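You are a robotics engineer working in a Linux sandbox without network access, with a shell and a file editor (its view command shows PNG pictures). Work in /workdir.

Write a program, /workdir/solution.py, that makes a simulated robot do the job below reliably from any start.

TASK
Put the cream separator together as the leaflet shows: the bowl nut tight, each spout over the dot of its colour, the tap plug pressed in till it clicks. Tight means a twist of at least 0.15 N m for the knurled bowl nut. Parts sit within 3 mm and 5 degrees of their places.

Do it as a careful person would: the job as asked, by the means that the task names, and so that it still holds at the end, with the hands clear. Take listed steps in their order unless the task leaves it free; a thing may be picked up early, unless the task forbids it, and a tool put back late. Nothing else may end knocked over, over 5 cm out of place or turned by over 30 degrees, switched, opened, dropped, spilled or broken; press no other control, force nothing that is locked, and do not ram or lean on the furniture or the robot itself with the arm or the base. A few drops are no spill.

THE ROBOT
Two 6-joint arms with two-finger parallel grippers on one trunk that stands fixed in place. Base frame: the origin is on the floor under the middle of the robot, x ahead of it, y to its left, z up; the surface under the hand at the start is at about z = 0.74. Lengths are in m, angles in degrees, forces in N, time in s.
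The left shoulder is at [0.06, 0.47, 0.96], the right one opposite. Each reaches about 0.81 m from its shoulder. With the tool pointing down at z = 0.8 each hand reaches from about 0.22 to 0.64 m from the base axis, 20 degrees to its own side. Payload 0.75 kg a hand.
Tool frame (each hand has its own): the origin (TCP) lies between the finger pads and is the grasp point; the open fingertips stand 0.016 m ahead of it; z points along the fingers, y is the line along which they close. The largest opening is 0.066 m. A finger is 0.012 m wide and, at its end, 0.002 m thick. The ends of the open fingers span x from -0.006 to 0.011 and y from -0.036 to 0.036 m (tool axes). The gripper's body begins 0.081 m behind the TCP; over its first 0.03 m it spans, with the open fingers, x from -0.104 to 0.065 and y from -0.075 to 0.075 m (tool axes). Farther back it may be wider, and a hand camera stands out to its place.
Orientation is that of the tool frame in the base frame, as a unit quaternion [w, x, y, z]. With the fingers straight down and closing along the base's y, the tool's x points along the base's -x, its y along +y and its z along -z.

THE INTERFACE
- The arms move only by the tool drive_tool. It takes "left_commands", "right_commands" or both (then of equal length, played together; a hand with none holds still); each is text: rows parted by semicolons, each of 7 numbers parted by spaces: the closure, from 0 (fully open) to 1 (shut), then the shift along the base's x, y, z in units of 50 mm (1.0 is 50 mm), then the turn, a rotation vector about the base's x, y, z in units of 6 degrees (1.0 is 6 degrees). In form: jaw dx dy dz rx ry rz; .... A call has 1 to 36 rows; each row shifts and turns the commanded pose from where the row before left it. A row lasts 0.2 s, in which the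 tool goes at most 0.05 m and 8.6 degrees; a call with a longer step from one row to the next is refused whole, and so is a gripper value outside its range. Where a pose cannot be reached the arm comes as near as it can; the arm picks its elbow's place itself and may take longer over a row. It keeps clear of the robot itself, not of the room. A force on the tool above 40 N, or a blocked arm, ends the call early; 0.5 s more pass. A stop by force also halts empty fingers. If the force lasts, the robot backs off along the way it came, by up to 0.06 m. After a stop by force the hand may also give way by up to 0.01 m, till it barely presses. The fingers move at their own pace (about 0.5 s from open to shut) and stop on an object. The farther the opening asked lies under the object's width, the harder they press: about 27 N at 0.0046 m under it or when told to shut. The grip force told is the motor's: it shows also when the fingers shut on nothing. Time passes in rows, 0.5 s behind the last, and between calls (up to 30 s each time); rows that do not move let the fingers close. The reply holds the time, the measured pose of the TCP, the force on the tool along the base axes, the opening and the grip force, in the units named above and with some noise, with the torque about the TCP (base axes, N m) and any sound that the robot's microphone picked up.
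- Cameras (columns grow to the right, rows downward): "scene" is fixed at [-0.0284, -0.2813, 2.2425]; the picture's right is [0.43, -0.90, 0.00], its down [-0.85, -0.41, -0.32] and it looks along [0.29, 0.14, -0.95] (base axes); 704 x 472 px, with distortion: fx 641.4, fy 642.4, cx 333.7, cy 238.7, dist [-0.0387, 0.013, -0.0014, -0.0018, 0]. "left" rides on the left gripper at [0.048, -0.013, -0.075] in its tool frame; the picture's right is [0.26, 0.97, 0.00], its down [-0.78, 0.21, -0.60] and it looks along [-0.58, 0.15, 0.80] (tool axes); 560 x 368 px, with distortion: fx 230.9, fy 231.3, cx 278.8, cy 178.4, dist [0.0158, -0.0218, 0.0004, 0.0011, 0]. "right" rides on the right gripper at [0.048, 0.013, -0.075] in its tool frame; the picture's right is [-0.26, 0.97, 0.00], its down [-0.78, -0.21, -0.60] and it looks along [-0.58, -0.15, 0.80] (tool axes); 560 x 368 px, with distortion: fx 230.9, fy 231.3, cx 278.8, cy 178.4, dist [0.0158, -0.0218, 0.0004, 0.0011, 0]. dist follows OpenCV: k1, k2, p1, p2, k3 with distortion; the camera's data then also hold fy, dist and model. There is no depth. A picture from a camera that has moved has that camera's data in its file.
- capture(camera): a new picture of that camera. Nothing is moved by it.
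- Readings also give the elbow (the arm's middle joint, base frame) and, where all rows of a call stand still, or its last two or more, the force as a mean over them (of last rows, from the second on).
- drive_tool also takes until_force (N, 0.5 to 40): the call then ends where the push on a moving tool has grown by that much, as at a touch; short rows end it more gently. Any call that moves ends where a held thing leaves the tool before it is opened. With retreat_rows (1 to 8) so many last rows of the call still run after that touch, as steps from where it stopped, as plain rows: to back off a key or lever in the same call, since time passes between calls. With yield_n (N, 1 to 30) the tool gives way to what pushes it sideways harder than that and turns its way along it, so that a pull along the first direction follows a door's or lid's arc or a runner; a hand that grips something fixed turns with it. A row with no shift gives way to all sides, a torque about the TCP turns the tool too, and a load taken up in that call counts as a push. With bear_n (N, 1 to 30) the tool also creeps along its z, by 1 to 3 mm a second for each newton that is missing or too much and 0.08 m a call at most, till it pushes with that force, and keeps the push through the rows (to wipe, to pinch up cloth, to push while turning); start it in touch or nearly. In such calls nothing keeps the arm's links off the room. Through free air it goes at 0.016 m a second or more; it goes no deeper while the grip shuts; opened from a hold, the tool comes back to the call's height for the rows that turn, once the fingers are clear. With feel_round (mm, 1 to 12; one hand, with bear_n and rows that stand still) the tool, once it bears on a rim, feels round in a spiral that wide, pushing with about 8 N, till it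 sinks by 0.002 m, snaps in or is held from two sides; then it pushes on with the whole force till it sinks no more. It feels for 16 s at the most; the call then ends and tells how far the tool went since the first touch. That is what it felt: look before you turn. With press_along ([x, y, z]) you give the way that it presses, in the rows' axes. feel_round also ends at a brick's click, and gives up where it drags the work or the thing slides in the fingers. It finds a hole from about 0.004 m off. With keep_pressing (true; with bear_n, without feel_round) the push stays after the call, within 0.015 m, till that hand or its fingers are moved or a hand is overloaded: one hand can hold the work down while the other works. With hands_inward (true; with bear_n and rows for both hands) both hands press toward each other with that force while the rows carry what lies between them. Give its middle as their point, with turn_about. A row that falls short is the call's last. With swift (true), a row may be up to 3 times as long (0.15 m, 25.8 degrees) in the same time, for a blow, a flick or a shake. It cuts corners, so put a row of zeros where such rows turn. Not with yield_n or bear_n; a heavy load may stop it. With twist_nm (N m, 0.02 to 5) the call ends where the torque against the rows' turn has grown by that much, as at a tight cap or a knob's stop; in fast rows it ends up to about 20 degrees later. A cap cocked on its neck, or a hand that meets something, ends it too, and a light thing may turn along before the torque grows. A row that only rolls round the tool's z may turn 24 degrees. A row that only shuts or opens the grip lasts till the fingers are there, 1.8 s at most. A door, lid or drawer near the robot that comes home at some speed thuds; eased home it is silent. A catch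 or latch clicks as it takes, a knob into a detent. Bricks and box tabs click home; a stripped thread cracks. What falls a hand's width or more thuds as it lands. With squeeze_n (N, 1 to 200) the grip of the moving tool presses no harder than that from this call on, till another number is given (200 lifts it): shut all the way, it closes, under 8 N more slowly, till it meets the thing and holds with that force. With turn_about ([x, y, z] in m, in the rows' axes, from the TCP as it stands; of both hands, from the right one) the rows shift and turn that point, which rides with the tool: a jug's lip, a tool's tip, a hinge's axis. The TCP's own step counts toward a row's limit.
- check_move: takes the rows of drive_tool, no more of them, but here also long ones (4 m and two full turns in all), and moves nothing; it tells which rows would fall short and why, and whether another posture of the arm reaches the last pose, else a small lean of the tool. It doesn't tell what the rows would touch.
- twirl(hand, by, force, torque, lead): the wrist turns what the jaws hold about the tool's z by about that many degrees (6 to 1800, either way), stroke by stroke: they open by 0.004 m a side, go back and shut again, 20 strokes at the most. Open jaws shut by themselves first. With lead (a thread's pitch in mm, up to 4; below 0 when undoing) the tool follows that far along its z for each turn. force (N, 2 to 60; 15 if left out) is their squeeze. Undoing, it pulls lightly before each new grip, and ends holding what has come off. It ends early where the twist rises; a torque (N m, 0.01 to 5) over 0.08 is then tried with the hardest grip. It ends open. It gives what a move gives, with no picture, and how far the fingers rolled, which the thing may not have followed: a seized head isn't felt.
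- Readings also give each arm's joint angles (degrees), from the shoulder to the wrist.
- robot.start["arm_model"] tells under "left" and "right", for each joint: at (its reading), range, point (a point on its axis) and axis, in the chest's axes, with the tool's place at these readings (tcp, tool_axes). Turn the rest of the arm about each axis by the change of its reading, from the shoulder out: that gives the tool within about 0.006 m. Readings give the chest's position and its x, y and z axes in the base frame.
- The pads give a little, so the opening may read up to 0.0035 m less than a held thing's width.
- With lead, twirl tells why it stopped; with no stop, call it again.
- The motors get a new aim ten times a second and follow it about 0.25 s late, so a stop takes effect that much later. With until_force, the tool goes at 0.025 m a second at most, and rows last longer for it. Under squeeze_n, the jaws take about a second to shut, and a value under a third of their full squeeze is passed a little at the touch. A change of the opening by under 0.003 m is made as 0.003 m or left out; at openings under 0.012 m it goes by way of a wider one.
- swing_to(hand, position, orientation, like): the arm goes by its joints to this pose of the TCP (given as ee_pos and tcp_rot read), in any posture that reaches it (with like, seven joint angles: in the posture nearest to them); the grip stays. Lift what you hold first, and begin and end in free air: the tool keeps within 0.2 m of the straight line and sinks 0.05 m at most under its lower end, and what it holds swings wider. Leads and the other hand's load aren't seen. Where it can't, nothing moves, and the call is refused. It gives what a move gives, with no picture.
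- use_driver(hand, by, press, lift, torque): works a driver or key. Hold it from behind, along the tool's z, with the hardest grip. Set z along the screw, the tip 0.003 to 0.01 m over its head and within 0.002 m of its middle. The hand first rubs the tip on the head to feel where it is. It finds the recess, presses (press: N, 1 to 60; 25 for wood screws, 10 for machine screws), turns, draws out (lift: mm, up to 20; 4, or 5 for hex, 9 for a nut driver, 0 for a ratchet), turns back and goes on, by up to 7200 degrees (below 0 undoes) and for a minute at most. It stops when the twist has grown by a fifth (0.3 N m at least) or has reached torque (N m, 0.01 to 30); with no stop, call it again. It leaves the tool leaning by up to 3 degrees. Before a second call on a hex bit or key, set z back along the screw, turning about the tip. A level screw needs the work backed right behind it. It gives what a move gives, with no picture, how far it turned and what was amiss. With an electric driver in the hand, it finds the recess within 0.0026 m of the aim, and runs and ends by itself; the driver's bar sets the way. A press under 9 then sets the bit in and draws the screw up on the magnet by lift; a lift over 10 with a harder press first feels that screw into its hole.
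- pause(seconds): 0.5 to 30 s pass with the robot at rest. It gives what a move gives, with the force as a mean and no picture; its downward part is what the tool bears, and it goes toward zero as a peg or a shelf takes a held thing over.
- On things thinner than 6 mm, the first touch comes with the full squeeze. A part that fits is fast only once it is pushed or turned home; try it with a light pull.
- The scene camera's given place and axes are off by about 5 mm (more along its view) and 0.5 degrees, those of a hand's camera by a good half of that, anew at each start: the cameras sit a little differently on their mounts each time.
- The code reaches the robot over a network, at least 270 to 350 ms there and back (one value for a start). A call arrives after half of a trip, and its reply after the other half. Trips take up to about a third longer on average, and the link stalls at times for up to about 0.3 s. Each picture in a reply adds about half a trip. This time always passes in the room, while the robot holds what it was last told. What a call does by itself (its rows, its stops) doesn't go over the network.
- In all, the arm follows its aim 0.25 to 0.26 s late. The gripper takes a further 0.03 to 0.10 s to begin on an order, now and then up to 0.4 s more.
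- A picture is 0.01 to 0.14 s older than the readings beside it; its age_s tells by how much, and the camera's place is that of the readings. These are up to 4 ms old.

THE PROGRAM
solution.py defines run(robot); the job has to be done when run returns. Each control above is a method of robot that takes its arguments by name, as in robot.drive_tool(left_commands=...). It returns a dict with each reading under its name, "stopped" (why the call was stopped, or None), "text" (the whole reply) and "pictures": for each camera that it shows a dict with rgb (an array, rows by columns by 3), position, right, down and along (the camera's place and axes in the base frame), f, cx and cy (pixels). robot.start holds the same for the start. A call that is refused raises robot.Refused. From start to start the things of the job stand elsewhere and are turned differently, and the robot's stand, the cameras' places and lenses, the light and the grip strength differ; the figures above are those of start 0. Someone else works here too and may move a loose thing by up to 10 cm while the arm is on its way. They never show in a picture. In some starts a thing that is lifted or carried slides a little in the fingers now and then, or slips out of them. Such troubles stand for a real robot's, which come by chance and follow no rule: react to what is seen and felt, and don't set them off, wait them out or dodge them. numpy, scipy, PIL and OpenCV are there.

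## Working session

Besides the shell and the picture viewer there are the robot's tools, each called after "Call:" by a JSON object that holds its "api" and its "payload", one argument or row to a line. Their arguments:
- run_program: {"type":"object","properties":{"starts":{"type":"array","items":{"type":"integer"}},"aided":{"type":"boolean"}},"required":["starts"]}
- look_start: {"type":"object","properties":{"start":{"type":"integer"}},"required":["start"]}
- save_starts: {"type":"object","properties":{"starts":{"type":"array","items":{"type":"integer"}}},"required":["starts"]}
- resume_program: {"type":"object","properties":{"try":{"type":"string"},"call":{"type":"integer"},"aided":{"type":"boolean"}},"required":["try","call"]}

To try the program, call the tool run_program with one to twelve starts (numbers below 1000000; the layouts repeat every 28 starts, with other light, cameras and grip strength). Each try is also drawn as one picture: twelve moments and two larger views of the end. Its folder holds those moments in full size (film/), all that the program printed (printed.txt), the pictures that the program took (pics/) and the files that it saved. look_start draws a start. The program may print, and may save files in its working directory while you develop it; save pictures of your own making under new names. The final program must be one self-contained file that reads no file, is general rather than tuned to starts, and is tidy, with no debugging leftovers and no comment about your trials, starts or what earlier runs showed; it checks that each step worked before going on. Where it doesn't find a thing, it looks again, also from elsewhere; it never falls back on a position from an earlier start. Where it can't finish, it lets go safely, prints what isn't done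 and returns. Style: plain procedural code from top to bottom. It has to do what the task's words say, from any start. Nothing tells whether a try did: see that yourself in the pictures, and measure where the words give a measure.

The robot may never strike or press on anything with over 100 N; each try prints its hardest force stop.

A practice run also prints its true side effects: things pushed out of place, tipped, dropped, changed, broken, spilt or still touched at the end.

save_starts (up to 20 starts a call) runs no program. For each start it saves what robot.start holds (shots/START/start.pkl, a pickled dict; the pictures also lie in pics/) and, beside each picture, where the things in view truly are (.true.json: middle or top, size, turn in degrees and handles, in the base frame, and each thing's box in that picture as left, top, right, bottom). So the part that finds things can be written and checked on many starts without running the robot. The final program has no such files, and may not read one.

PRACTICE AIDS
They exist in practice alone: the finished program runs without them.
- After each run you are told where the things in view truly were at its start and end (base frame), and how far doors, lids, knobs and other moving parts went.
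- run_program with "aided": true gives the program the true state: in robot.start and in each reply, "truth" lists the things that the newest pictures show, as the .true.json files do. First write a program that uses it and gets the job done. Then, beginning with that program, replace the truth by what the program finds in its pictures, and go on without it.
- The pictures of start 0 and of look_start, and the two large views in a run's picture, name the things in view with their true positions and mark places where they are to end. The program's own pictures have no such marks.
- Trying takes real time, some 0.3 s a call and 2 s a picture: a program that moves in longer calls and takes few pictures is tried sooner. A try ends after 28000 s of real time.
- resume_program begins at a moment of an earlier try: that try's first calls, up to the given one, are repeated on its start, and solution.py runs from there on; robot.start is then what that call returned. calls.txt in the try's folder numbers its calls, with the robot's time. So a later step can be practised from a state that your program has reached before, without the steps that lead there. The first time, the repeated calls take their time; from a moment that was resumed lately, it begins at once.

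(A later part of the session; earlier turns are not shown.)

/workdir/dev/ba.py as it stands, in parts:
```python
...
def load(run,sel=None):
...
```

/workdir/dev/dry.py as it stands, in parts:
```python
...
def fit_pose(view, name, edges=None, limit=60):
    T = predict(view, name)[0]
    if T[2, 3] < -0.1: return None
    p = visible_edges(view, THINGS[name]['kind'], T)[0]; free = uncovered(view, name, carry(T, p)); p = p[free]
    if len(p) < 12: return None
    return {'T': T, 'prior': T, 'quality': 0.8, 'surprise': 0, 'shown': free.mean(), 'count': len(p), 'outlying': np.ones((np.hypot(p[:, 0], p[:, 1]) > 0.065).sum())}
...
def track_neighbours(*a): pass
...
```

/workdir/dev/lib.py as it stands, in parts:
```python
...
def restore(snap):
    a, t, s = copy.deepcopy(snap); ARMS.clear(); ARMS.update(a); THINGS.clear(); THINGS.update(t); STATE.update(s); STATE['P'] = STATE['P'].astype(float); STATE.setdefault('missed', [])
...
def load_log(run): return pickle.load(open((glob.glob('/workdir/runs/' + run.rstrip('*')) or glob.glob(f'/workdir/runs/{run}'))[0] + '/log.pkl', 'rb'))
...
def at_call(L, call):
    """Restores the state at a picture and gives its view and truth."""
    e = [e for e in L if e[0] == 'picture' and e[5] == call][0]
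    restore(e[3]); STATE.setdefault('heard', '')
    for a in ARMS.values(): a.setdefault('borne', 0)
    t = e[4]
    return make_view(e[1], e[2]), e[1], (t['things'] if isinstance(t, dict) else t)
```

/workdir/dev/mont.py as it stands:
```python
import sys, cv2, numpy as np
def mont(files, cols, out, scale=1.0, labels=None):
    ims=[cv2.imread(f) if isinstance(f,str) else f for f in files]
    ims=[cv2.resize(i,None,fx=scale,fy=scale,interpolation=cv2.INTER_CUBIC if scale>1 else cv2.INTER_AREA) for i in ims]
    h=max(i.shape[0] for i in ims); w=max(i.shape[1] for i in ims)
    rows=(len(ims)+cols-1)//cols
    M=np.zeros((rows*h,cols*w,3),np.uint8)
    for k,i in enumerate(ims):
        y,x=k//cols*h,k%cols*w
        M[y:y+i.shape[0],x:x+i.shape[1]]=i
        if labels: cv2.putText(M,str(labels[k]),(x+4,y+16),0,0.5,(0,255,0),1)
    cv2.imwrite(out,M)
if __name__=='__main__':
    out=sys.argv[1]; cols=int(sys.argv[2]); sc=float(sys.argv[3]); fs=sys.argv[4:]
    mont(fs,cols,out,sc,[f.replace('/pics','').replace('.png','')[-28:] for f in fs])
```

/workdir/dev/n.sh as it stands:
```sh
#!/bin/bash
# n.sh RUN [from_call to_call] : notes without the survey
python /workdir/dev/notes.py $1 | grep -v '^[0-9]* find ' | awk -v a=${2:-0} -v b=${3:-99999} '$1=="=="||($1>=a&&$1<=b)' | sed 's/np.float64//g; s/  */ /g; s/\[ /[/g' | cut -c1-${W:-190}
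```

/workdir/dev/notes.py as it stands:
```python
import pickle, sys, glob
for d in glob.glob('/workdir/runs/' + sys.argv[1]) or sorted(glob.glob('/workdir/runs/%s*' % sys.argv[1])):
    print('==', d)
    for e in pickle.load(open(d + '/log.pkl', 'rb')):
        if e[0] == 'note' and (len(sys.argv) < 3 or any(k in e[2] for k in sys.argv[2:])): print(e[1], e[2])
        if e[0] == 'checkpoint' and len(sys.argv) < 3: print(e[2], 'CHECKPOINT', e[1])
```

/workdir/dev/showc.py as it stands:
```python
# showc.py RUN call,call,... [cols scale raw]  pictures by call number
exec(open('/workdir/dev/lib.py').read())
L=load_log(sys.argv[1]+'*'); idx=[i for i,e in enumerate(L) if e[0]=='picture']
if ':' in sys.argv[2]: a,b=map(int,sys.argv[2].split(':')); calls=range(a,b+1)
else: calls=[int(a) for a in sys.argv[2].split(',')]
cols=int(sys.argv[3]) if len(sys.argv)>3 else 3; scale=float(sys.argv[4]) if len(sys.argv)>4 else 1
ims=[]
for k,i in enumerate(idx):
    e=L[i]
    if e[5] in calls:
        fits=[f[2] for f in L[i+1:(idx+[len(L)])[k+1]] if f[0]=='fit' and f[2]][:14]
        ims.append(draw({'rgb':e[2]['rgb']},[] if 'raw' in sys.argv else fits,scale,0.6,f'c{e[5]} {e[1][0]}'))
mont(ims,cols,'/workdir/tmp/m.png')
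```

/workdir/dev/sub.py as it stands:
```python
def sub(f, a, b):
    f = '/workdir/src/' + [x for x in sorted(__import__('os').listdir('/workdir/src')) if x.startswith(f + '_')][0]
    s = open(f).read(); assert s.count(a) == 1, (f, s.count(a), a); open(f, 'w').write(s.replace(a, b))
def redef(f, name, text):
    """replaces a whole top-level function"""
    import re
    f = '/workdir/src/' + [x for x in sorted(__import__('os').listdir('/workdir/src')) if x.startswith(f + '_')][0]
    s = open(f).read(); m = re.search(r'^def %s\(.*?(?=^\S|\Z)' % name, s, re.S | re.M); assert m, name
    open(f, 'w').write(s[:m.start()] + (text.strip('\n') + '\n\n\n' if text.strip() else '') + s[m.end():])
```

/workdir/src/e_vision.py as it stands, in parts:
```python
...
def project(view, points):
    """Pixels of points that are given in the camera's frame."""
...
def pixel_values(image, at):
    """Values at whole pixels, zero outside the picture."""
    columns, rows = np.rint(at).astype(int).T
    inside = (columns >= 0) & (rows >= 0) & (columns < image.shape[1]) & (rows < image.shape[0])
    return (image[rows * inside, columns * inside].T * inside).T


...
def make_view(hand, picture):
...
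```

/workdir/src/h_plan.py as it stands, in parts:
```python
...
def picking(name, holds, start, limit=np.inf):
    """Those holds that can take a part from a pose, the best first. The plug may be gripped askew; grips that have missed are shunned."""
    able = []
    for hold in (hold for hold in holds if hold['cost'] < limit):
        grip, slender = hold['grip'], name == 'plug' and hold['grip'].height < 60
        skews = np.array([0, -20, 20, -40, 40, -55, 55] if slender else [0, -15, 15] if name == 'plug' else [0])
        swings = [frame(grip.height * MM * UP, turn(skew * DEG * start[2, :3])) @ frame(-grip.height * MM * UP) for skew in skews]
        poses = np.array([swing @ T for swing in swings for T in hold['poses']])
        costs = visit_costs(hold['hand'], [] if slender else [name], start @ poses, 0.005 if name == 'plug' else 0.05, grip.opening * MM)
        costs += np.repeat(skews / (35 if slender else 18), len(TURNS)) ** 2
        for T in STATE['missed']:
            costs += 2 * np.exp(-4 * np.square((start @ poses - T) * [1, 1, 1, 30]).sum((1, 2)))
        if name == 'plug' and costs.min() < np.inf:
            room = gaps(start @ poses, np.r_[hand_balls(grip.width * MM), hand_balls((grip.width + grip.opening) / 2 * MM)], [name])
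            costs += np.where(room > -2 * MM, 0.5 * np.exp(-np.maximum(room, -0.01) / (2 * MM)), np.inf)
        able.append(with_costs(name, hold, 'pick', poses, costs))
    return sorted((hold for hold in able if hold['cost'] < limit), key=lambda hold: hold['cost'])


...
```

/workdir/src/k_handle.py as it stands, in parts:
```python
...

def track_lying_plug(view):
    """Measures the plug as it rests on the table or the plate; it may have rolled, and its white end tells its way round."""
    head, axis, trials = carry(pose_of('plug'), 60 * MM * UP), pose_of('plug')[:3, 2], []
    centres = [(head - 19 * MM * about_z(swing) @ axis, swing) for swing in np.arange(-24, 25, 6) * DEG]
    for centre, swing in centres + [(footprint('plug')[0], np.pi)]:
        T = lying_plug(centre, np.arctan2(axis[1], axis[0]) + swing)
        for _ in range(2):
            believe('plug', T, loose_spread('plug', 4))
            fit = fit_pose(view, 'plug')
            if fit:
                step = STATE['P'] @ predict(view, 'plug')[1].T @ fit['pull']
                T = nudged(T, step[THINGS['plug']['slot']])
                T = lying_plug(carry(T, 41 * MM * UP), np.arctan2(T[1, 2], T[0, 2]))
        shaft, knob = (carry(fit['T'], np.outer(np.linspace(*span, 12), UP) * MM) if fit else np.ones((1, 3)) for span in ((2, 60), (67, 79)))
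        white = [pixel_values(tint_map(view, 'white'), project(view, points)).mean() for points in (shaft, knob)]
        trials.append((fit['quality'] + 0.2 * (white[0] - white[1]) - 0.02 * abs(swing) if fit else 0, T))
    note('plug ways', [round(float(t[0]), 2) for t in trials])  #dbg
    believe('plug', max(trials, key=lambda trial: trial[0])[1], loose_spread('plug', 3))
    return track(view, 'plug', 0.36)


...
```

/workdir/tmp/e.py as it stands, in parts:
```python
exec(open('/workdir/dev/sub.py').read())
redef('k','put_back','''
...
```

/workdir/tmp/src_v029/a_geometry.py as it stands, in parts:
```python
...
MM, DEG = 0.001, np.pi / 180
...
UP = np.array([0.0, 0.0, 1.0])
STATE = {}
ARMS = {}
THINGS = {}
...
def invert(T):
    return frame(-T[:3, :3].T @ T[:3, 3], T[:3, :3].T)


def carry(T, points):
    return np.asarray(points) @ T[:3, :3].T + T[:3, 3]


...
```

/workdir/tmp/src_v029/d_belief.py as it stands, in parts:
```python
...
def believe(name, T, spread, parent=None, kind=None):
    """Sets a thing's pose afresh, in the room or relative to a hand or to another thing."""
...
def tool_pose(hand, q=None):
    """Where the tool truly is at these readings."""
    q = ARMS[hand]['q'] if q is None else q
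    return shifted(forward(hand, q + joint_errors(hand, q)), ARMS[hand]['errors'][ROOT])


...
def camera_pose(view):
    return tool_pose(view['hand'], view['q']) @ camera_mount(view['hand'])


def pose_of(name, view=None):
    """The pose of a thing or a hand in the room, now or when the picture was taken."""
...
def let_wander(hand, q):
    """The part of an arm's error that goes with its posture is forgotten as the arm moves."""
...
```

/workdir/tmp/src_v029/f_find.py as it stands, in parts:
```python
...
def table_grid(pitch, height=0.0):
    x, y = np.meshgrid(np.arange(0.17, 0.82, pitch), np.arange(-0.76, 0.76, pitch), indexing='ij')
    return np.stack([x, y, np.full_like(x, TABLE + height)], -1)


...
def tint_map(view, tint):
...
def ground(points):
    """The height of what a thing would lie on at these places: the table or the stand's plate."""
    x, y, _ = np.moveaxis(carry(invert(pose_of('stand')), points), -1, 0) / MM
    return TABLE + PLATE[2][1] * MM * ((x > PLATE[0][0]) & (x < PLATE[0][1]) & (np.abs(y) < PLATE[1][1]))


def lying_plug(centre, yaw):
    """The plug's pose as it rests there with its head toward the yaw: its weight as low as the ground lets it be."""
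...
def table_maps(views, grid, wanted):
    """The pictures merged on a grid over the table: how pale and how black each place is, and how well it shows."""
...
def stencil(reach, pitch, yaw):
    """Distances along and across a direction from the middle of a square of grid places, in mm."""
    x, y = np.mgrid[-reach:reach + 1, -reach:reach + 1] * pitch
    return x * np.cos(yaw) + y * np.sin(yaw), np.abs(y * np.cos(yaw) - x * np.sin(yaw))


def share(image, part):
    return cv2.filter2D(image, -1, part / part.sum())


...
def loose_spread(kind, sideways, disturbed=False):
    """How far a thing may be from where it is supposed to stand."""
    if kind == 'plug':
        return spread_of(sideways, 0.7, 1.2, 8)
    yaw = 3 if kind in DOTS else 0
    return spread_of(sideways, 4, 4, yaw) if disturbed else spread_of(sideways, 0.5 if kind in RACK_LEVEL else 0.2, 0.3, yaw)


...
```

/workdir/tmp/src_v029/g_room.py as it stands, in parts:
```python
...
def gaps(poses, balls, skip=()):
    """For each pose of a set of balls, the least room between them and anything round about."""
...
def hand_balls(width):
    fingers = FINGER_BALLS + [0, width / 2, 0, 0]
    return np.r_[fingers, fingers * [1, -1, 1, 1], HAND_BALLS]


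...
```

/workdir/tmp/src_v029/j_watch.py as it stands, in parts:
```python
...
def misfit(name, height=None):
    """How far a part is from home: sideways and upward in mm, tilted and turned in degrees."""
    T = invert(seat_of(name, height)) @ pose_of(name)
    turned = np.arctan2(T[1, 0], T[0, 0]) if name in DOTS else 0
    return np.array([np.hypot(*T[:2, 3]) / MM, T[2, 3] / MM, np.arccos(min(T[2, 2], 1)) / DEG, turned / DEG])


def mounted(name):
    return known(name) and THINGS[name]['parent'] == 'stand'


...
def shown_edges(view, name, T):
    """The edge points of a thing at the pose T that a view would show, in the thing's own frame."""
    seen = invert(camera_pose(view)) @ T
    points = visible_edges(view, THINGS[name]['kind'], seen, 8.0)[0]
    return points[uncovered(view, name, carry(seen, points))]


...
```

View /workdir/tmp/m.png

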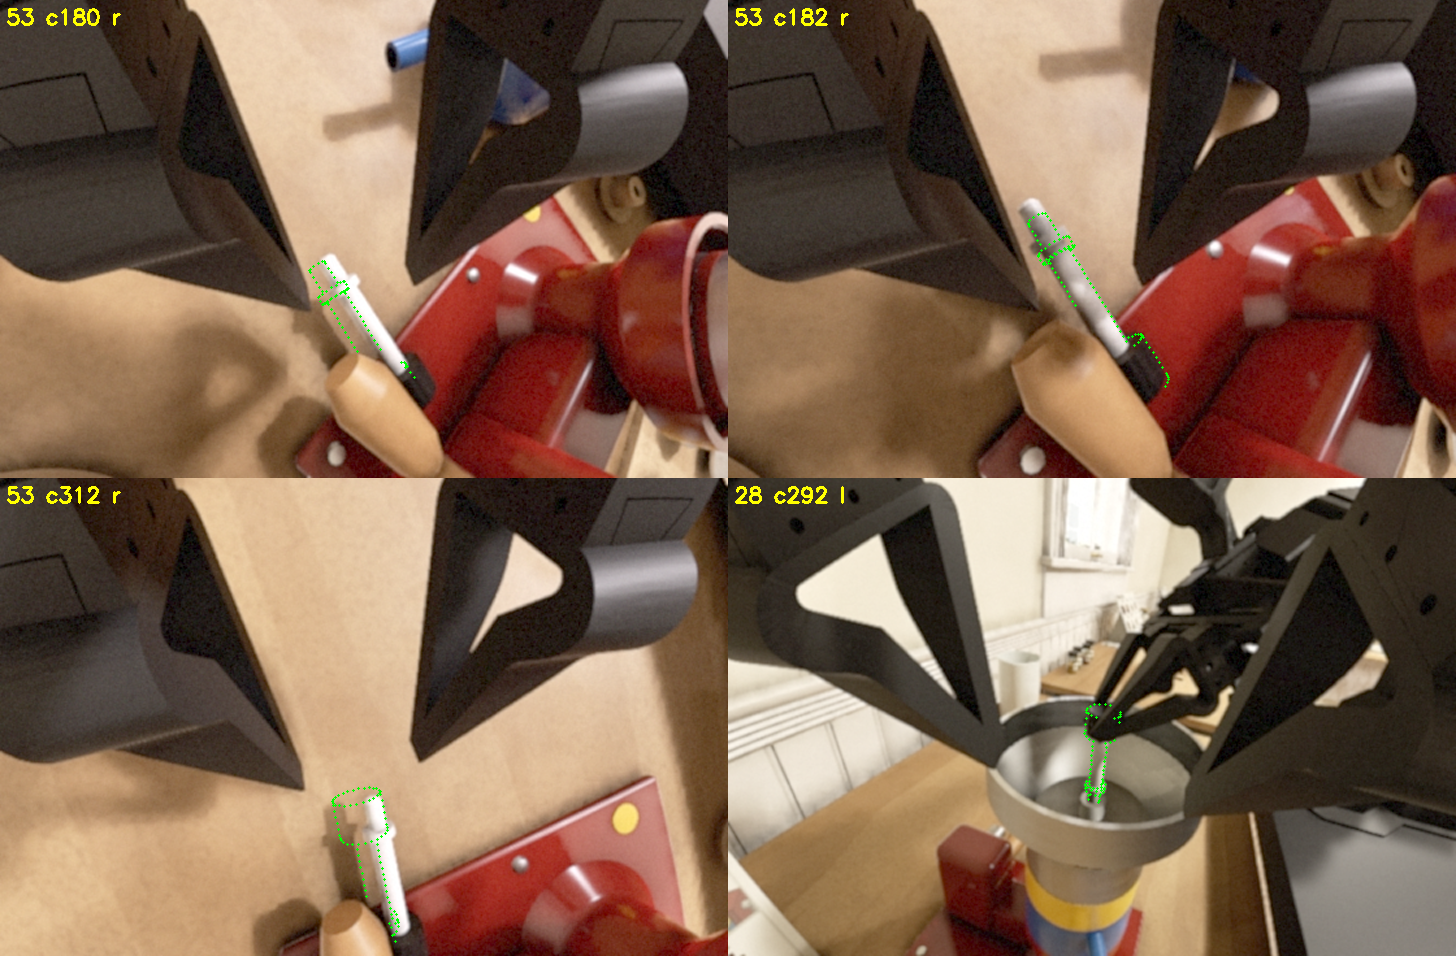

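```bash
cd /workdir; cat dev/t60.py; cat dev/t61.py; sed -n 1,60p dev/lib.py
```

```text
# lying plug tracker on logged looks
exec(open('/workdir/dev/lib.py').read())
W=[]
def note(*w): W.append(w[1])
ims=[]
for d in sorted(glob.glob('/workdir/runs/02[789]_*')):
    L=pickle.load(open(d+'/log.pkl','rb'))
    for e in L:
        if e[0]=='note' and e[2].startswith('take look plug'):
            old=e[2].split()[3]
            view,hand,truth=at_call(L,e[1])
            if mounted('plug'): continue
            track_neighbours(view,'plug'); before=pose_of('plug'); t=time.time()
            fit=track_lying_plug(view)
            q=fit and round(float(fit['quality']),2)
            if old=='None' or float(old)<0.5 or not q or q<0.5 or abs(q-float(old))>0.05:
                print(d[-11:],e[1],old,q,W[-1],(difference(pose_of('plug'),before)/np.repeat([MM,DEG],3)).round().tolist(),'%.1fs'%(time.time()-t))
                im=overlay(view,['plug'],1,'%s %d %s'%(d[-2:],e[1],q),0.6); ims.append(im[100:,130:430])
mont(ims,6,'/workdir/tmp/m.png')
exec(open('/workdir/dev/lib.py').read())
def trial(tag):
    s = pose_of('stand')[:3, 3]
    for name in list(SEATS)[:int(sys.argv[2]) if len(sys.argv)>2 else 11]: believe(name, invert(pose_of('stand')) @ seat_of(name), np.zeros(6), 'stand')
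    t=time.time(); P = picking('plug', all_holds('plug'), pose_of('plug'))
    seen=set(); out=[]
    for h in P:
        g=h['grip']; k=(h['hand'][0],GRIPS['plug'].index(g))
        if k not in seen: seen.add(k); out.append('%s%d t%d %.1f room %.0f'%(k[0],k[1],h['tilt'],h['cost']-1.5*k[1],min(gaps([pose_of('plug')@h['pick']],hand_balls(w*MM),['plug'])[0] for w in (g.opening,g.width))/MM))
    print(tag, ((pose_of('plug')[:3,3]-s)*1000).round()[:2], ((carry(pose_of('plug'),.073*UP)-s)*1000).round()[:2], '%.0fs'%(time.time()-t), ' | '.join(out[:5]), flush=True)
for n in sys.argv[1].split(','):
    if n=='33': restore([e for e in load_log('027_start33') if e[0] == 'checkpoint' and e[1] == 'survey'][0][3])
    elif n=='35':
        L = load_log('029_start35'); at_call(L,[e[5] for e in L if e[0]=='picture'][-1])
        for c in CUPS+['float']: THINGS[c]['lost']=True
    else: restore(pickle.load(open('/workdir/tmp/snap_%s.pkl'%n,'rb')))
    trial(n)
import sys, glob, json, types
sys.path.insert(0, '/workdir/dev')
from mont import mont
for _f in sorted(glob.glob('/workdir/src/*.py')):
    exec(compile(open(_f).read(), _f, 'exec'))
    if 'a_geo' in _f: exec(open('/workdir/dev/dbg.py').read())
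def restore(snap):
    a, t, s = copy.deepcopy(snap); ARMS.clear(); ARMS.update(a); THINGS.clear(); THINGS.update(t); STATE.update(s); STATE['P'] = STATE['P'].astype(float); STATE.setdefault('missed', [])
def draw(view, fits, scale=2, gamma=0.7, text=None):
    im = cv2.resize((255 * (view['rgb'][..., ::-1] / 255.) ** gamma).astype(np.uint8), None, fx=scale, fy=scale, interpolation=cv2.INTER_CUBIC)
    for f in fits:
        if f:
            for u, g in zip(*f['drawn']): cv2.circle(im, tuple(int(x) for x in np.rint((u + .5) * scale - .5)), 1, (0, 255, 0) if g > 0.4 else (255, 0, 255), -1)
    im = cv2.rotate(im, cv2.ROTATE_180)
    if text: cv2.putText(im, text, (6, 24), 0, 0.7, (0, 255, 255), 2)
    return im
KIND = {'bowl base': 'base', 'sealing ring': 'ring', 'cone disc': 'disc', 'brass top disc': 'top disc', 'bowl hood': 'hood', 'skim milk spout': 'blue spout', 'cream spout': 'yellow spout', 'float chamber': 'chamber', 'milk float': 'float', 'milk tank': 'tank', 'knurled bowl nut': 'nut', 'tap plug': 'plug', 'tap stand': 'holder'}
def load_log(run): return pickle.load(open((glob.glob('/workdir/runs/' + run.rstrip('*')) or glob.glob(f'/workdir/runs/{run}'))[0] + '/log.pkl', 'rb'))
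def survey_views(L, n=12):
    P = [e for e in L if e[0] == 'picture'][:n]; restore(P[0][3]); V = []
    for e in P:
        for h in SIDE: ARMS[h]['q'] = e[3][0][h]['q']; ARMS[h]['width'] = e[3][0][h]['width']
        V.append(make_view(e[1], e[2]))
    return V
def overlay(view, names=None, scale=2, text=None, gamma=0.7):
    fits = []
    for name in names or THINGS:
        if THINGS[name]['lost']: continue
        T = predict(view, name)[0]
        if T[2, 3] < -0.1 or np.linalg.norm(T[:3, 3]) > 0.6: continue
        p, t = visible_edges(view, THINGS[name]['kind'], T); p = p[uncovered(view, name, carry(T, p))]
        fits.append({'drawn': (project(view, carry(T, p)), np.ones(len(p)))})
    return draw(view, fits, scale, gamma, text)
def plot(xs, ys, cs=None, title='', size=(330, 220), ylim=None, ystep=0.5):
    im = np.full((size[1], size[0], 3), 255, np.uint8); xs = np.asarray(xs, float); ys = np.asarray(ys, float)
    lo, hi = ylim or (ys.min() - 1e-3, ys.max() + 1e-3)
    X = lambda x: int(30 + (x - xs.min()) / (np.ptp(xs) + 1e-9) * (size[0] - 36)); Y = lambda y: int(size[1] - 6 - (y - lo) / (hi - lo) * (size[1] - 26))
    for g in np.arange(np.ceil(lo / ystep) * ystep, hi, ystep):
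        cv2.line(im, (30, Y(g)), (size[0], Y(g)), (220, 220, 220)); cv2.putText(im, '%g' % round(g, 3), (0, Y(g) + 3), 0, 0.35, (0, 0, 0))
    for i, (x, y) in enumerate(zip(xs, ys)): cv2.circle(im, (X(x), Y(y)), 2, (0, 0, 0) if cs is None else cs[i], -1)
    cv2.putText(im, title, (32, 13), 0, 0.45, (0, 0, 0)); return im
def at_call(L, call):
    """Restores the state at a picture and gives its view and truth."""
    e = [e for e in L if e[0] == 'picture' and e[5] == call][0]
    restore(e[3]); STATE.setdefault('heard', '')
    for a in ARMS.values(): a.setdefault('borne', 0)
    t = e[4]
    return make_view(e[1], e[2]), e[1], (t['things'] if isinstance(t, dict) else t)
```

```bash
cd /workdir; python - <<'P'
exec(open('/workdir/dev/sub.py').read())
sub('k', """        shaft, knob = (carry(fit['T'], np.outer(np.linspace(*span, 12), UP) * MM) if fit else np.ones((1, 3)) for span in ((2, 60), (67, 79)))
        white = [pixel_values(tint_map(view, 'white'), project(view, points)).mean() for points in (shaft, knob)]
        trials.append((fit['quality'] + 0.2 * (white[0] - white[1]) - 0.02 * abs(swing) if fit else 0, T))
""", """        trials.append((fit['quality'] + 0.12 * contrast_of_ends(view, fit['T']) - 0.02 * abs(swing) if fit else 0, T))
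""")
sub('k', "def track_lying_plug(view):", """def contrast_of_ends(view, seen):
    \"\"\"How much paler the plug's tip shows than its head, from -2 to 2.\"\"\"
    tone = tint_map(view, 'pale') - tint_map(view, 'black')
    tip, head = (pixel_values(tone, project(view, carry(seen, np.outer(np.arange(start, start + 14), UP) * MM))) for start in (2, 66))
    return tip.mean() - head.mean()


def track_lying_plug(view):""")
sub('k', "it may have rolled, and its white end tells its way round.", "it may have rolled or lie the other way round.")
P
cat > dev/t62.py <<'P'
exec(open('/workdir/dev/lib.py').read())
W=[]
def note(*w): W.append(w[1])
for d in sorted(glob.glob('/workdir/runs/02[89]_*')+glob.glob('/workdir/runs/03[01]_*')):
    L=pickle.load(open(d+'/log.pkl','rb')); out=[]
    for e in L:
        if e[0]=='note' and e[2].startswith('take look plug'):
            view,hand,truth=at_call(L,e[1])
            if mounted('plug'): continue
            track_neighbours(view,'plug'); before=pose_of('plug')
            fit=track_lying_plug(view); w=W[-1]
            out.append('%d:%.2f/%.2f'%(e[1],max(w[:-1]),w[-1]))
    if out: print(d[-11:],' '.join(out),flush=True)
P
OMP_NUM_THREADS=1 timeout 560 python dev/t62.py
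```

```text
028_start29 459:0.92/0.20 461:0.92/0.12 612:0.95/0.30 614:0.96/0.18
028_start31 579:0.93/0.14 581:0.91/0.15
028_start34 439:0.74/0.09 441:0.75/0.11 593:0.79/0.29 595:0.73/0.30
028_start36 545:0.90/0.42 547:0.89/0.41
028_start37 580:0.89/0.03 582:0.88/0.04
028_start39 481:0.70/0.04 483:0.79/0.08 624:0.74/0.23 626:0.54/0.32
028_start44 611:0.75/0.30 613:0.76/0.26
028_start47 528:0.86/0.33 530:0.85/0.40
028_start51 452:1.00/0.19 454:0.98/0.16 601:0.82/0.27 603:0.86/0.17
028_start55 460:0.85/0.45 462:0.85/0.35 617:0.86/0.44 619:0.76/0.42
029_start28 183:0.71/0.14 185:0.82/0.05
029_start29 28:0.90/0.17 30:0.88/0.13 189:0.92/0.04 198:0.95/0.25 200:0.94/0.23
029_start30 159:1.03/0.21 161:1.04/0.07
029_start31 143:0.75/0.06 145:0.70/0.17
029_start34 28:0.83/0.22 30:0.77/0.16
029_start35 147:0.83/0.20 149:0.86/0.16
029_start36 28:0.89/0.38 30:0.93/0.43 177:0.92/0.15 179:0.90/0.33
029_start37 142:0.81/0.41 144:0.85/0.25 163:0.91/0.14
029_start38 144:0.68/0.17 146:0.70/0.24
029_start39 28:0.78/-0.03 30:0.79/0.04 174:0.82/0.05 176:0.74/0.10 185:0.71/0.12 187:0.72/0.13
029_start40 28:0.93/0.14 30:0.24/0.49 40:0.85/0.10 42:0.86/0.05
029_start55 28:0.75/0.21 30:0.74/0.31
031_start28 107:0.97/0.07 109:0.95/-0.05 254:0.66/0.19 256:0.81/0.16 271:0.81/0.20 273:0.80/0.08 365:0.80/0.19 367:0.82/0.16
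031_start33 171:0.93/0.21 173:0.89/0.07 187:0.48/0.75 189:0.77/0.08 196:0.90/0.23 198:0.94/0.31 352:0.78/0.37 354:0.83/0.26
031_start35 103:0.93/0.19 105:0.87/0.13 113:0.88/0.24 115:0.86/0.12 260:0.79/0.47 262:0.81/0.37
031_start39 112:0.83/0.11 114:0.80/-0.04 248:0.71/0.19 250:0.78/0.25
031_start40 94:0.77/0.09 96:0.88/0.18 231:0.80/0.39 233:0.81/0.49
031_start41 252:0.84/0.15 254:0.77/0.05 269:0.68/0.22 271:0.67/0.46
031_start45 156:0.99/0.17 158:0.95/0.27 321:0.79/0.09 323:0.92/0.20
031_start52 112:0.85/0.04 114:0.82/0.07 284:0.80/0.40 286:0.68/0.50
031_start53 180:0.64/0.32 182:0.66/0.63 312:0.42/0.51 323:0.73/0.25 325:0.90/0.10 344:0.79/0.12 346:0.84/0.11
031_start55 135:0.91/0.06 137:0.89/0.15 153:0.88/0.19 155:0.96/0.08 170:0.87/0.12 172:0.92/0.25 188:0.89/0.15 190:0.94/0.14 204:0.85/0.16 206:0.95/0.13 381:0.80/0.35 383:0.85/0.34
```

```bash
cd /workdir; cat > dev/t63.py <<'P'
exec(open('/workdir/dev/lib.py').read())
L=load_log('031_start28')
for c in (291,298,305,312,326,340,348):
    try: view,hand,truth=at_call(L,c)
    except IndexError: continue
    h='right'; T=tool_pose(h)
    print(c, 'room', (gaps([T],hand_balls(ARMS[h]['width']),['plug'])/MM).round(1), 'tilt', round(np.arccos(-T[2,2])/DEG), misfit('plug').round(1), THINGS['plug']['T'][:3,2].round(2), (carry(THINGS['plug']['T'],.073*UP)/MM).round(1), (THINGS['tank']['T'][:3,3]/MM).round(1), [ (t['name'],t.get('middle') or t.get('top')) for t in truth if 'tank' in t['name'] or 'plug' in t['name']])
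P
python dev/t63.py; W=130 dev/n.sh 031_start28 300 400 | grep -E "down to 6|TROUB|watch" | awk 'NR%3==0' | head -20;  python dev/showc.py 031_start28 291,292,305,306 2 1.3 >/dev/null
```

```text
291 room [18.2] tilt 50 [ 2.5 10.9  0.6  0. ] [-0.74  0.18 -0.65] [3.4 0.3 6.1] [  0.2  -0.9 210.9] [('milk tank', None)]
298 room [15.] tilt 52 [ 2.3 11.2  0.6  0. ] [-0.77  0.17 -0.62] [3.6 0.4 5.4] [  0.3  -1.  210.9] [('milk tank', None)]
305 room [12.4] tilt 57 [0.9 9.7 0.4 0. ] [-0.82  0.16 -0.55] [2.  0.  8.4] [  0.3  -1.  211. ] [('milk tank', None)]
312 room [11.8] tilt 57 [1.9 8.9 0.6 0. ] [-0.82  0.16 -0.56] [1.9 0.1 8.4] [  0.3  -1.  210.9] [('milk tank', None)]
340 room [11.2] tilt 62 [ 1.1 17.6  0.5  0. ] [-0.87  0.11 -0.47] [1.9 0.1 8.3] [  0.1  -0.9 211. ] [('milk tank', None)]
348 room [8.2] tilt 64 [ 0.6 10.   0.5  0. ] [-0.89  0.11 -0.45] [1.7 0.  8.4] [  0.1  -0.9 211. ] [('milk tank', None)]
306 watch l plug None [None, None, 0.88, None, None, 0.63] [0.5 10.2 0.3 0. ] [0.6 10.2 0.3 0. ]
313 watch l plug None [None, None, None, None, None, 0.59] [0.5 9.1 1. 0. ] [0.5 9.1 1. 0. ]
319 watch l plug 0.40 [None, None, None, None, None, 0.61] [0.3 9.6 0.7 0. ] [1.4 9.9 0.5 0. ]
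325 watch l plug 0.45 [None, None, None, None, None, 0.61] [0.6 10.7 1.1 0. ] [0.9 10.8 0.8 0. ]
331 watch l plug None [None, None, None, None, None, 0.61] [0.8 10.6 0.7 0. ] [0.8 10.6 0.7 0. ]
337 watch l plug 0.41 [None, None, None, None, None, 0.63] [1. 10.9 0.4 0. ] [1.5 11.5 0.9 0. ]
343 watch l plug 0.42 [None, None, None, None, None, 0.6] [0.9 10.8 0.5 0. ] [1.5 10.9 1. 0. ]
349 watch l plug None [None, None, None, None, None, 0.6] [3.1 10.6 1.7 0. ] [3.1 10.6 1.7 0. ]
382 watch l plug 0.45 [None, None, 0.82, None, None, 0.64] [0.4 17.6 0.4 0. ] [0.8 17.8 0.2 0. ]
```

View /workdir/tmp/m.png

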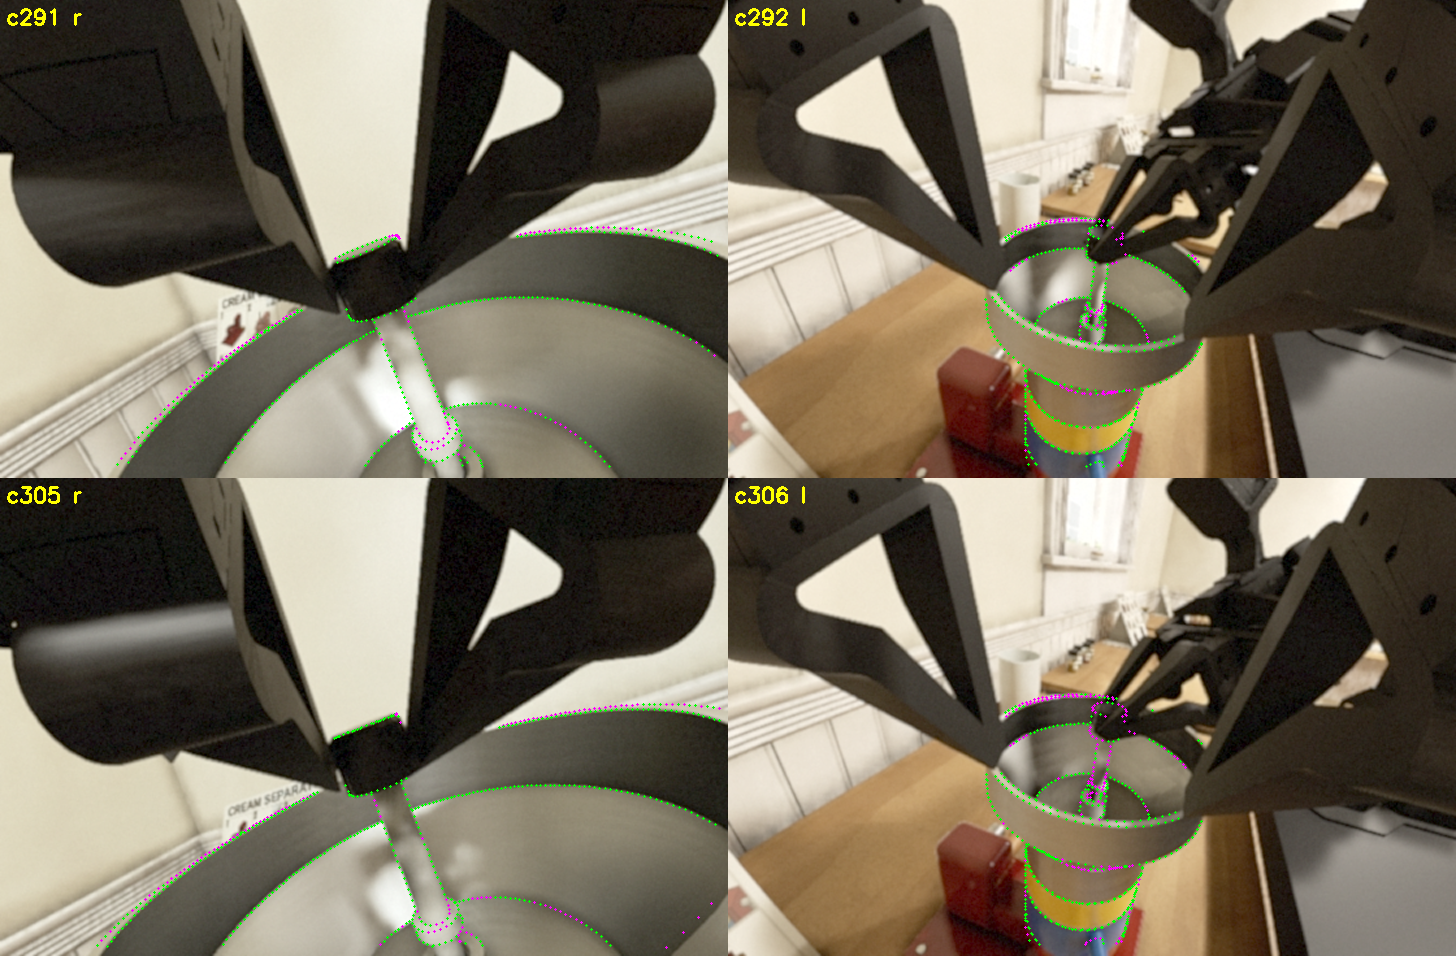

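```bash
cd /workdir; python - <<'P'
exec(open('/workdir/dev/sub.py').read())
sub('h', "        skews = np.array([0, -20, 20, -40, 40, -55, 55] if slender else [0, -15, 15] if name == 'plug' else [0])\n",
 "        skews = np.array([0] if name != 'plug' or 'place' in hold else [0, -20, 20, -40, 40, -55, 55] if slender else [0, -15, 15])\n")
sub('h', "the best first. The plug may be gripped askew; grips that have missed are shunned.", "the best first. Grips that have missed are shunned.\n\n    The plug may be gripped askew, unless it is bound for the tap.\n    ")
P
cat > dev/t64.py <<'P'
exec(open('/workdir/dev/lib.py').read())
L=load_log(sys.argv[1]); P=[e for e in L if e[0]=='picture']
V=[]
for e in P:
    restore(e[3]); V.append(make_view(e[1],e[2]))
pickle.dump((V,P[-1][3]),open('/workdir/tmp/v54.pkl','wb'))
c=np.array([0.607,-0.118,0.75]); ims=[]
for e,v in zip(P,V):
    p=carry(invert(camera_pose(v)),c); u=project(v,p[None])[0]
    if p[2]>0 and 0<u[0]<560 and 0<u[1]<368:
        im=cv2.copyMakeBorder(v['rgb'][...,::-1],60,60,60,60,0)[int(u[1]):int(u[1])+120,int(u[0]):int(u[0])+120]
        im=cv2.rotate(cv2.resize((255*(im/255.)**.7).astype(np.uint8),None,fx=2.5,fy=2.5,interpolation=cv2.INTER_CUBIC),cv2.ROTATE_180)
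        cv2.putText(im,'%d %s %.0f'%(e[5],e[1][0],np.linalg.norm(p)*1000),(4,20),0,.6,(0,255,255),2); ims.append(im)
grid=table_grid(2.5*MM); grid[...,2]=cv2.blur(ground(grid),(17,17))+9*MM
m=table_maps(V,grid,np.ones(grid.shape[:2],bool))
im=(np.dstack([m[0],m[1],m[2]*.5])*255).clip(0,255).astype(np.uint8)[125:225,205:305][::-1,::-1]
ims.append(cv2.resize(im,(300,300),interpolation=cv2.INTER_NEAREST))
mont(ims,5,'/workdir/tmp/m.png')
P
python dev/t64.py 031_start54
```

```text
(no output)
```

View /workdir/tmp/m.png

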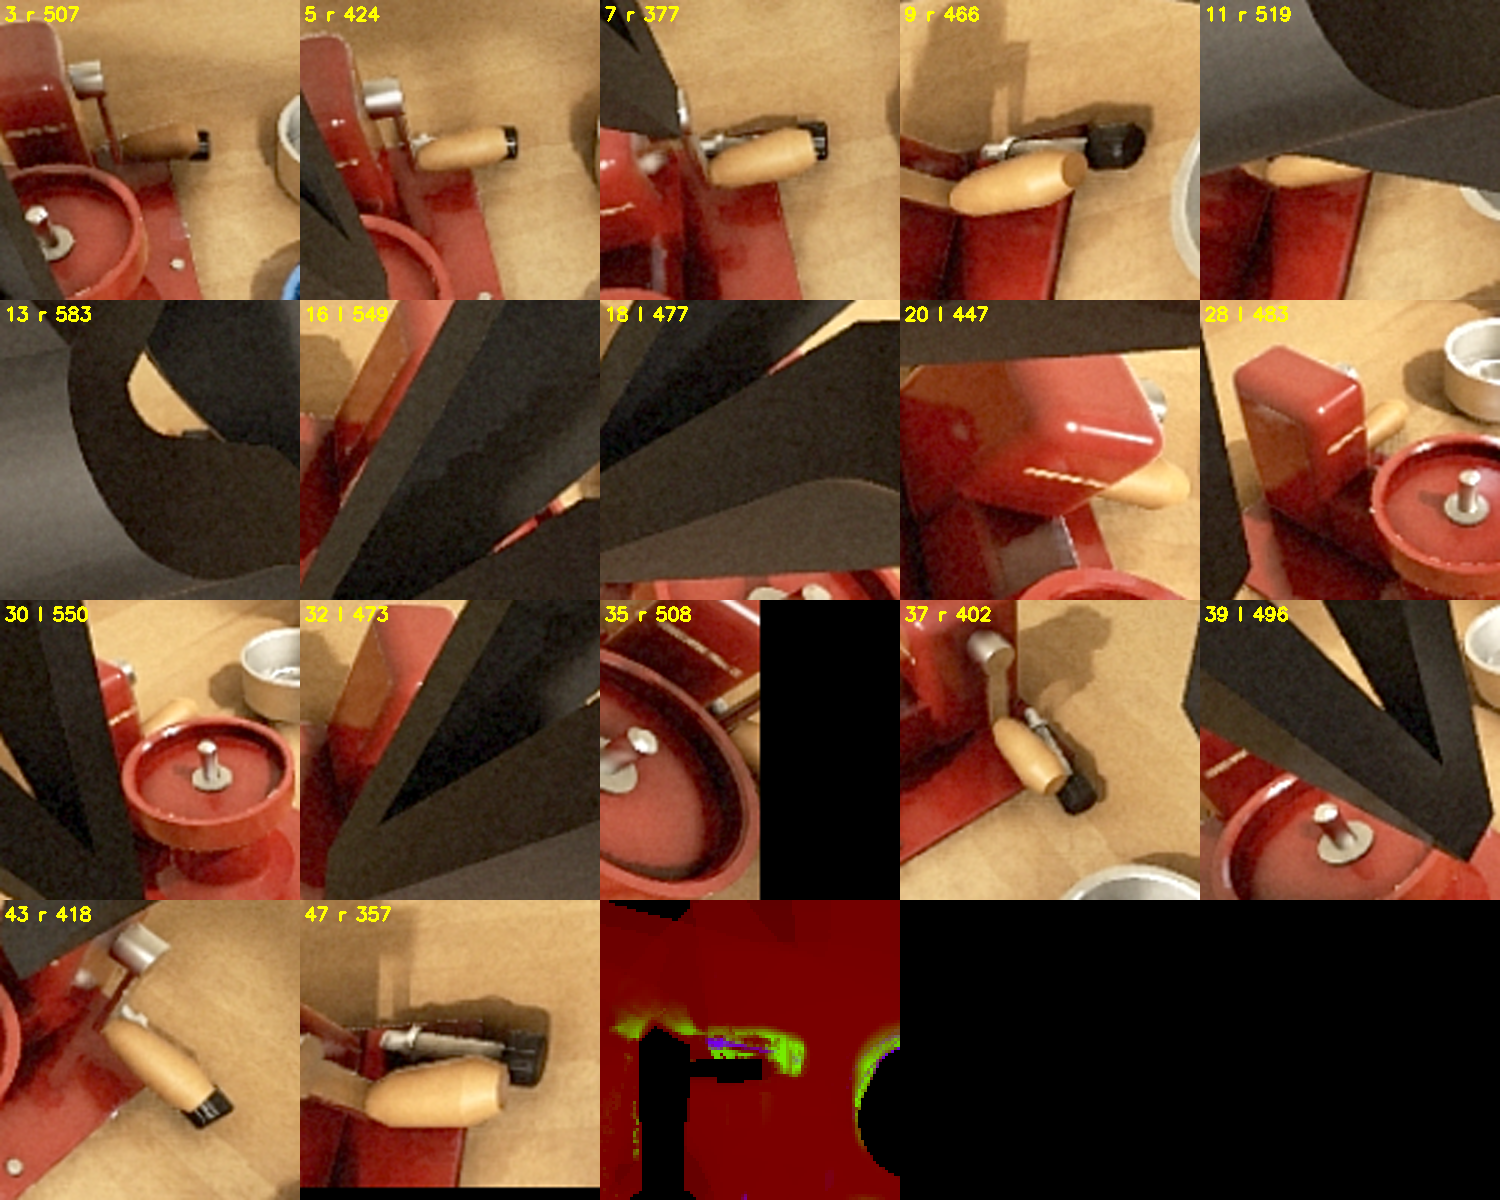

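```bash
cd /workdir; cat > dev/t65.py <<'P'
exec(open('/workdir/dev/lib.py').read())
def score_map(views):
    grid = table_grid(2.5 * MM)
    grid[..., 2] = cv2.blur(ground(grid), (17, 17)) + 9 * MM
    bare = (np.abs(grid - pose_of('stand')[:3, 3] - [0.1, 0, 0]) < [0.29, 0.55, 1]).all(-1)
    for back, half in STATE['rack']:
        bare &= (np.abs(carry(back, grid)) > half + 4 * MM)[..., :2].any(-1)
    for back, half in STATE['leaflet']:
        bare &= (np.abs(carry(back, grid) - [0.16, 0, 0]) > [0.15, half[1] + 0.07, 1]).any(-1)
    pale, black, seen = table_maps(views, grid, bare); S=[]
    for yaw in np.arange(0, 360, 7.5) * DEG:
        along, across = stencil(22, 2.5, yaw)
        shaft, head = (along > -40) & (along < 21) & (across < 3.5), (np.abs(along - 32) < 8) & (across < 9)
        beside = (along > -52) & (along < 21) & (across < 14) & ((across > 9) | (along < -44))
        stick = np.maximum(share(pale, shaft) - 1.5 * share(pale, beside), 0) / (0.25 + 0.75 * share(seen, shaft))
        S.append(np.sqrt(stick * np.maximum(share(black - pale, head) + 0.15, 0) / (0.4 + 0.75 * share(seen, head))))
    return grid, np.array(S)
def note(*w): pass
for d in sys.argv[1:]:
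    L=pickle.load(open(d+'/log.pkl','rb'))
    n=[e[1] for e in L if e[0]=='note' and e[2].startswith('plug score')][0]
    P=[e for e in L if e[0]=='picture' and e[5]<=n]; V=[]
    for e in P: restore(e[3]); V.append(make_view(e[1],e[2]))
    nxt=[e for e in L if e[0]=='checkpoint' and e[1]=='survey']
    restore(nxt[0][3] if nxt else [e for e in L if e[0]=='picture' and e[5]>n][0][3])
    THINGS['plug']['lost']=True
    grid,S=score_map(V); best=S.max(0); out=[]
    for k in range(3):
        i=np.unravel_index(best.argmax(),best.shape); c=grid[i]
        T=lying_plug(c,S[:,i[0],i[1]].argmax()*7.5*DEG); qs=[]
        believe('plug',T,loose_spread('plug',3))
        ws=sorted(V,key=lambda v:-len(shown_edges(v,'plug',T))*(np.linalg.norm(camera_pose(v)[:3,3]-c)<0.48))[:2]
        for v in ws:
            believe('plug',T,loose_spread('plug',3)); let_wander(v['hand'],v['q']); f=fit_pose(v,'plug')
            qs.append('%.2f%+.1f'%(f['quality'],contrast_of_ends(v,f['T'])) if f else '-')
        THINGS['plug']['lost']=True
        out.append('%.2f (%d,%d) %s'%(best.max(),c[0]*1000,c[1]*1000,' '.join(qs))); best[np.linalg.norm(grid-c,axis=-1)<0.05]=0
    print(d[-11:],' | '.join(out),flush=True)
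P
(OMP_NUM_THREADS=1 timeout 500 python dev/t65.py runs/031_* runs/030_start54 > tmp/a.txt 2>&1 &  OMP_NUM_THREADS=1 timeout 500 python dev/t65.py runs/029_start{29,30,31,34,36,37,38} runs/028_start{44,47,51} runs/027_start46 > tmp/b.txt 2>&1; wait); cat tmp/a.txt tmp/b.txt | cut -c1-170
```

```text
031_start28 0.82 (300,-87) 0.64+0.2 0.61+2.0 | 0.60 (302,-202) 0.53+0.9 0.24-0.3 | 0.55 (495,-480) 0.38+0.0 -
031_start32 0.90 (647,-7) 0.71+1.2 0.61+1.0 | 0.80 (640,54) 0.47+2.0 0.47+2.0 | 0.56 (655,422) 0.48+1.3 0.53+1.3
031_start33 0.88 (520,-97) 0.59+1.0 0.73+1.0 | 0.52 (742,-62) 0.28-1.0 0.35+0.0 | 0.52 (680,-27) 0.47+1.0 0.47-0.6
031_start35 0.89 (572,9) 0.36+2.0 0.71+0.7 | 0.57 (575,167) 0.53+0.0 0.47+0.0 | 0.55 (575,297) 0.51+0.4 0.49+0.6
031_start39 0.85 (320,-102) 0.71+1.8 0.57+2.0 | 0.58 (625,292) 0.35+1.2 0.45-0.8 | 0.53 (552,-457) 0.31+0.6 0.41-1.0
031_start40 0.92 (485,-40) 0.61+1.6 0.60+1.0 | 0.54 (652,357) 0.53+1.4 0.72-1.0 | 0.52 (512,-482) 0.40-1.5 -
031_start41 0.86 (652,-75) 0.61+2.0 0.59+1.0 | 0.63 (647,332) - 0.44+1.0 | 0.60 (645,269) 0.42-0.0 0.63+1.0
031_start45 0.89 (335,-247) 0.76+1.8 0.73+2.0 | 0.54 (700,337) 0.47-0.2 0.52+0.4 | 0.51 (657,24) 0.59+1.0 -
031_start52 0.89 (285,-217) 0.64+2.0 0.60+0.9 | 0.55 (585,352) 0.53+0.0 0.36+0.8 | 0.52 (340,-185) 0.50+1.0 0.29+1.0
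031_start53 0.66 (462,-207) 0.34+1.4 0.36+1.7 | 0.57 (492,-472) 0.45-0.5 0.41+1.6 | 0.54 (577,417) 0.48+1.0 0.53+1.0
031_start54 0.57 (607,-117) 0.50+0.2 0.73+0.8 | 0.51 (680,474) 0.41+1.1 0.47+1.0 | 0.43 (672,309) 0.49+0.0 0.42+1.0
031_start55 0.89 (275,-100) 0.57+1.8 0.79+2.0 | 0.49 (335,-325) 0.33+0.0 0.30+1.0 | 0.48 (595,352) 0.46+0.0 -
030_start54 0.65 (607,-117) 0.57+0.9 - | 0.48 (670,244) 0.40+0.0 0.44+1.7 | 0.47 (670,309) 0.47+0.4 0.48+1.0
029_start29 0.94 (250,-190) 0.68+2.0 0.77+1.0 | 0.53 (642,314) 0.48+1.0 0.36+0.6 | 0.48 (640,244) 0.31+0.8 0.52+0.0
029_start30 0.91 (525,-252) 0.71+2.0 0.71+2.0 | 0.49 (665,479) 0.39+1.0 0.34+1.0 | 0.46 (697,69) 0.24+1.0 0.38+1.0
029_start31 0.91 (352,-37) 0.69+2.0 0.78+1.0 | 0.56 (617,429) - 0.53+0.0 | 0.46 (615,242) 0.50+0.0 0.41+0.0
029_start34 0.92 (290,-62) 0.77+1.7 0.67+1.7 | 0.57 (630,264) 0.45+0.0 0.31+0.4 | 0.55 (632,192) 0.46+0.0 0.36+0.0
029_start36 0.83 (335,-212) 0.68+1.6 0.76+1.2 | 0.54 (707,62) 0.34+1.0 - | 0.51 (710,289) 0.41+0.9 -
029_start37 0.81 (282,7) 0.77+0.2 0.70+2.0 | 0.54 (642,212) 0.42+0.0 0.40+0.0 | 0.49 (637,279) 0.54+0.0 0.51+0.0
029_start38 0.74 (325,-137) 0.65+1.6 0.69+1.5 | 0.54 (265,-300) 0.48+1.2 0.15-1.1 | 0.54 (647,337) 0.44-1.0 0.48-1.0
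028_start44 0.79 (560,-132) 0.53+0.5 0.63+1.4 | 0.48 (637,-222) 0.50+2.0 0.60+1.8 | 0.42 (585,-230) 0.41-0.0 0.45+0.1
028_start47 0.80 (440,-312) 0.67+1.8 0.72+0.8 | 0.56 (620,282) 0.43+0.0 0.45+0.0 | 0.56 (642,477) 0.38+0.0 0.41+0.0
028_start51 0.93 (350,-22) 0.67+1.3 0.70+1.0 | 0.56 (682,422) 0.53+1.0 0.52+1.0 | 0.52 (697,94) 0.34+1.0 -
027_start46 0.82 (285,144) 0.78+2.0 0.70+1.7 | 0.54 (647,554) 0.46+0.0 0.53+1.0 | 0.48 (617,-70) 0.45+1.4 -
```

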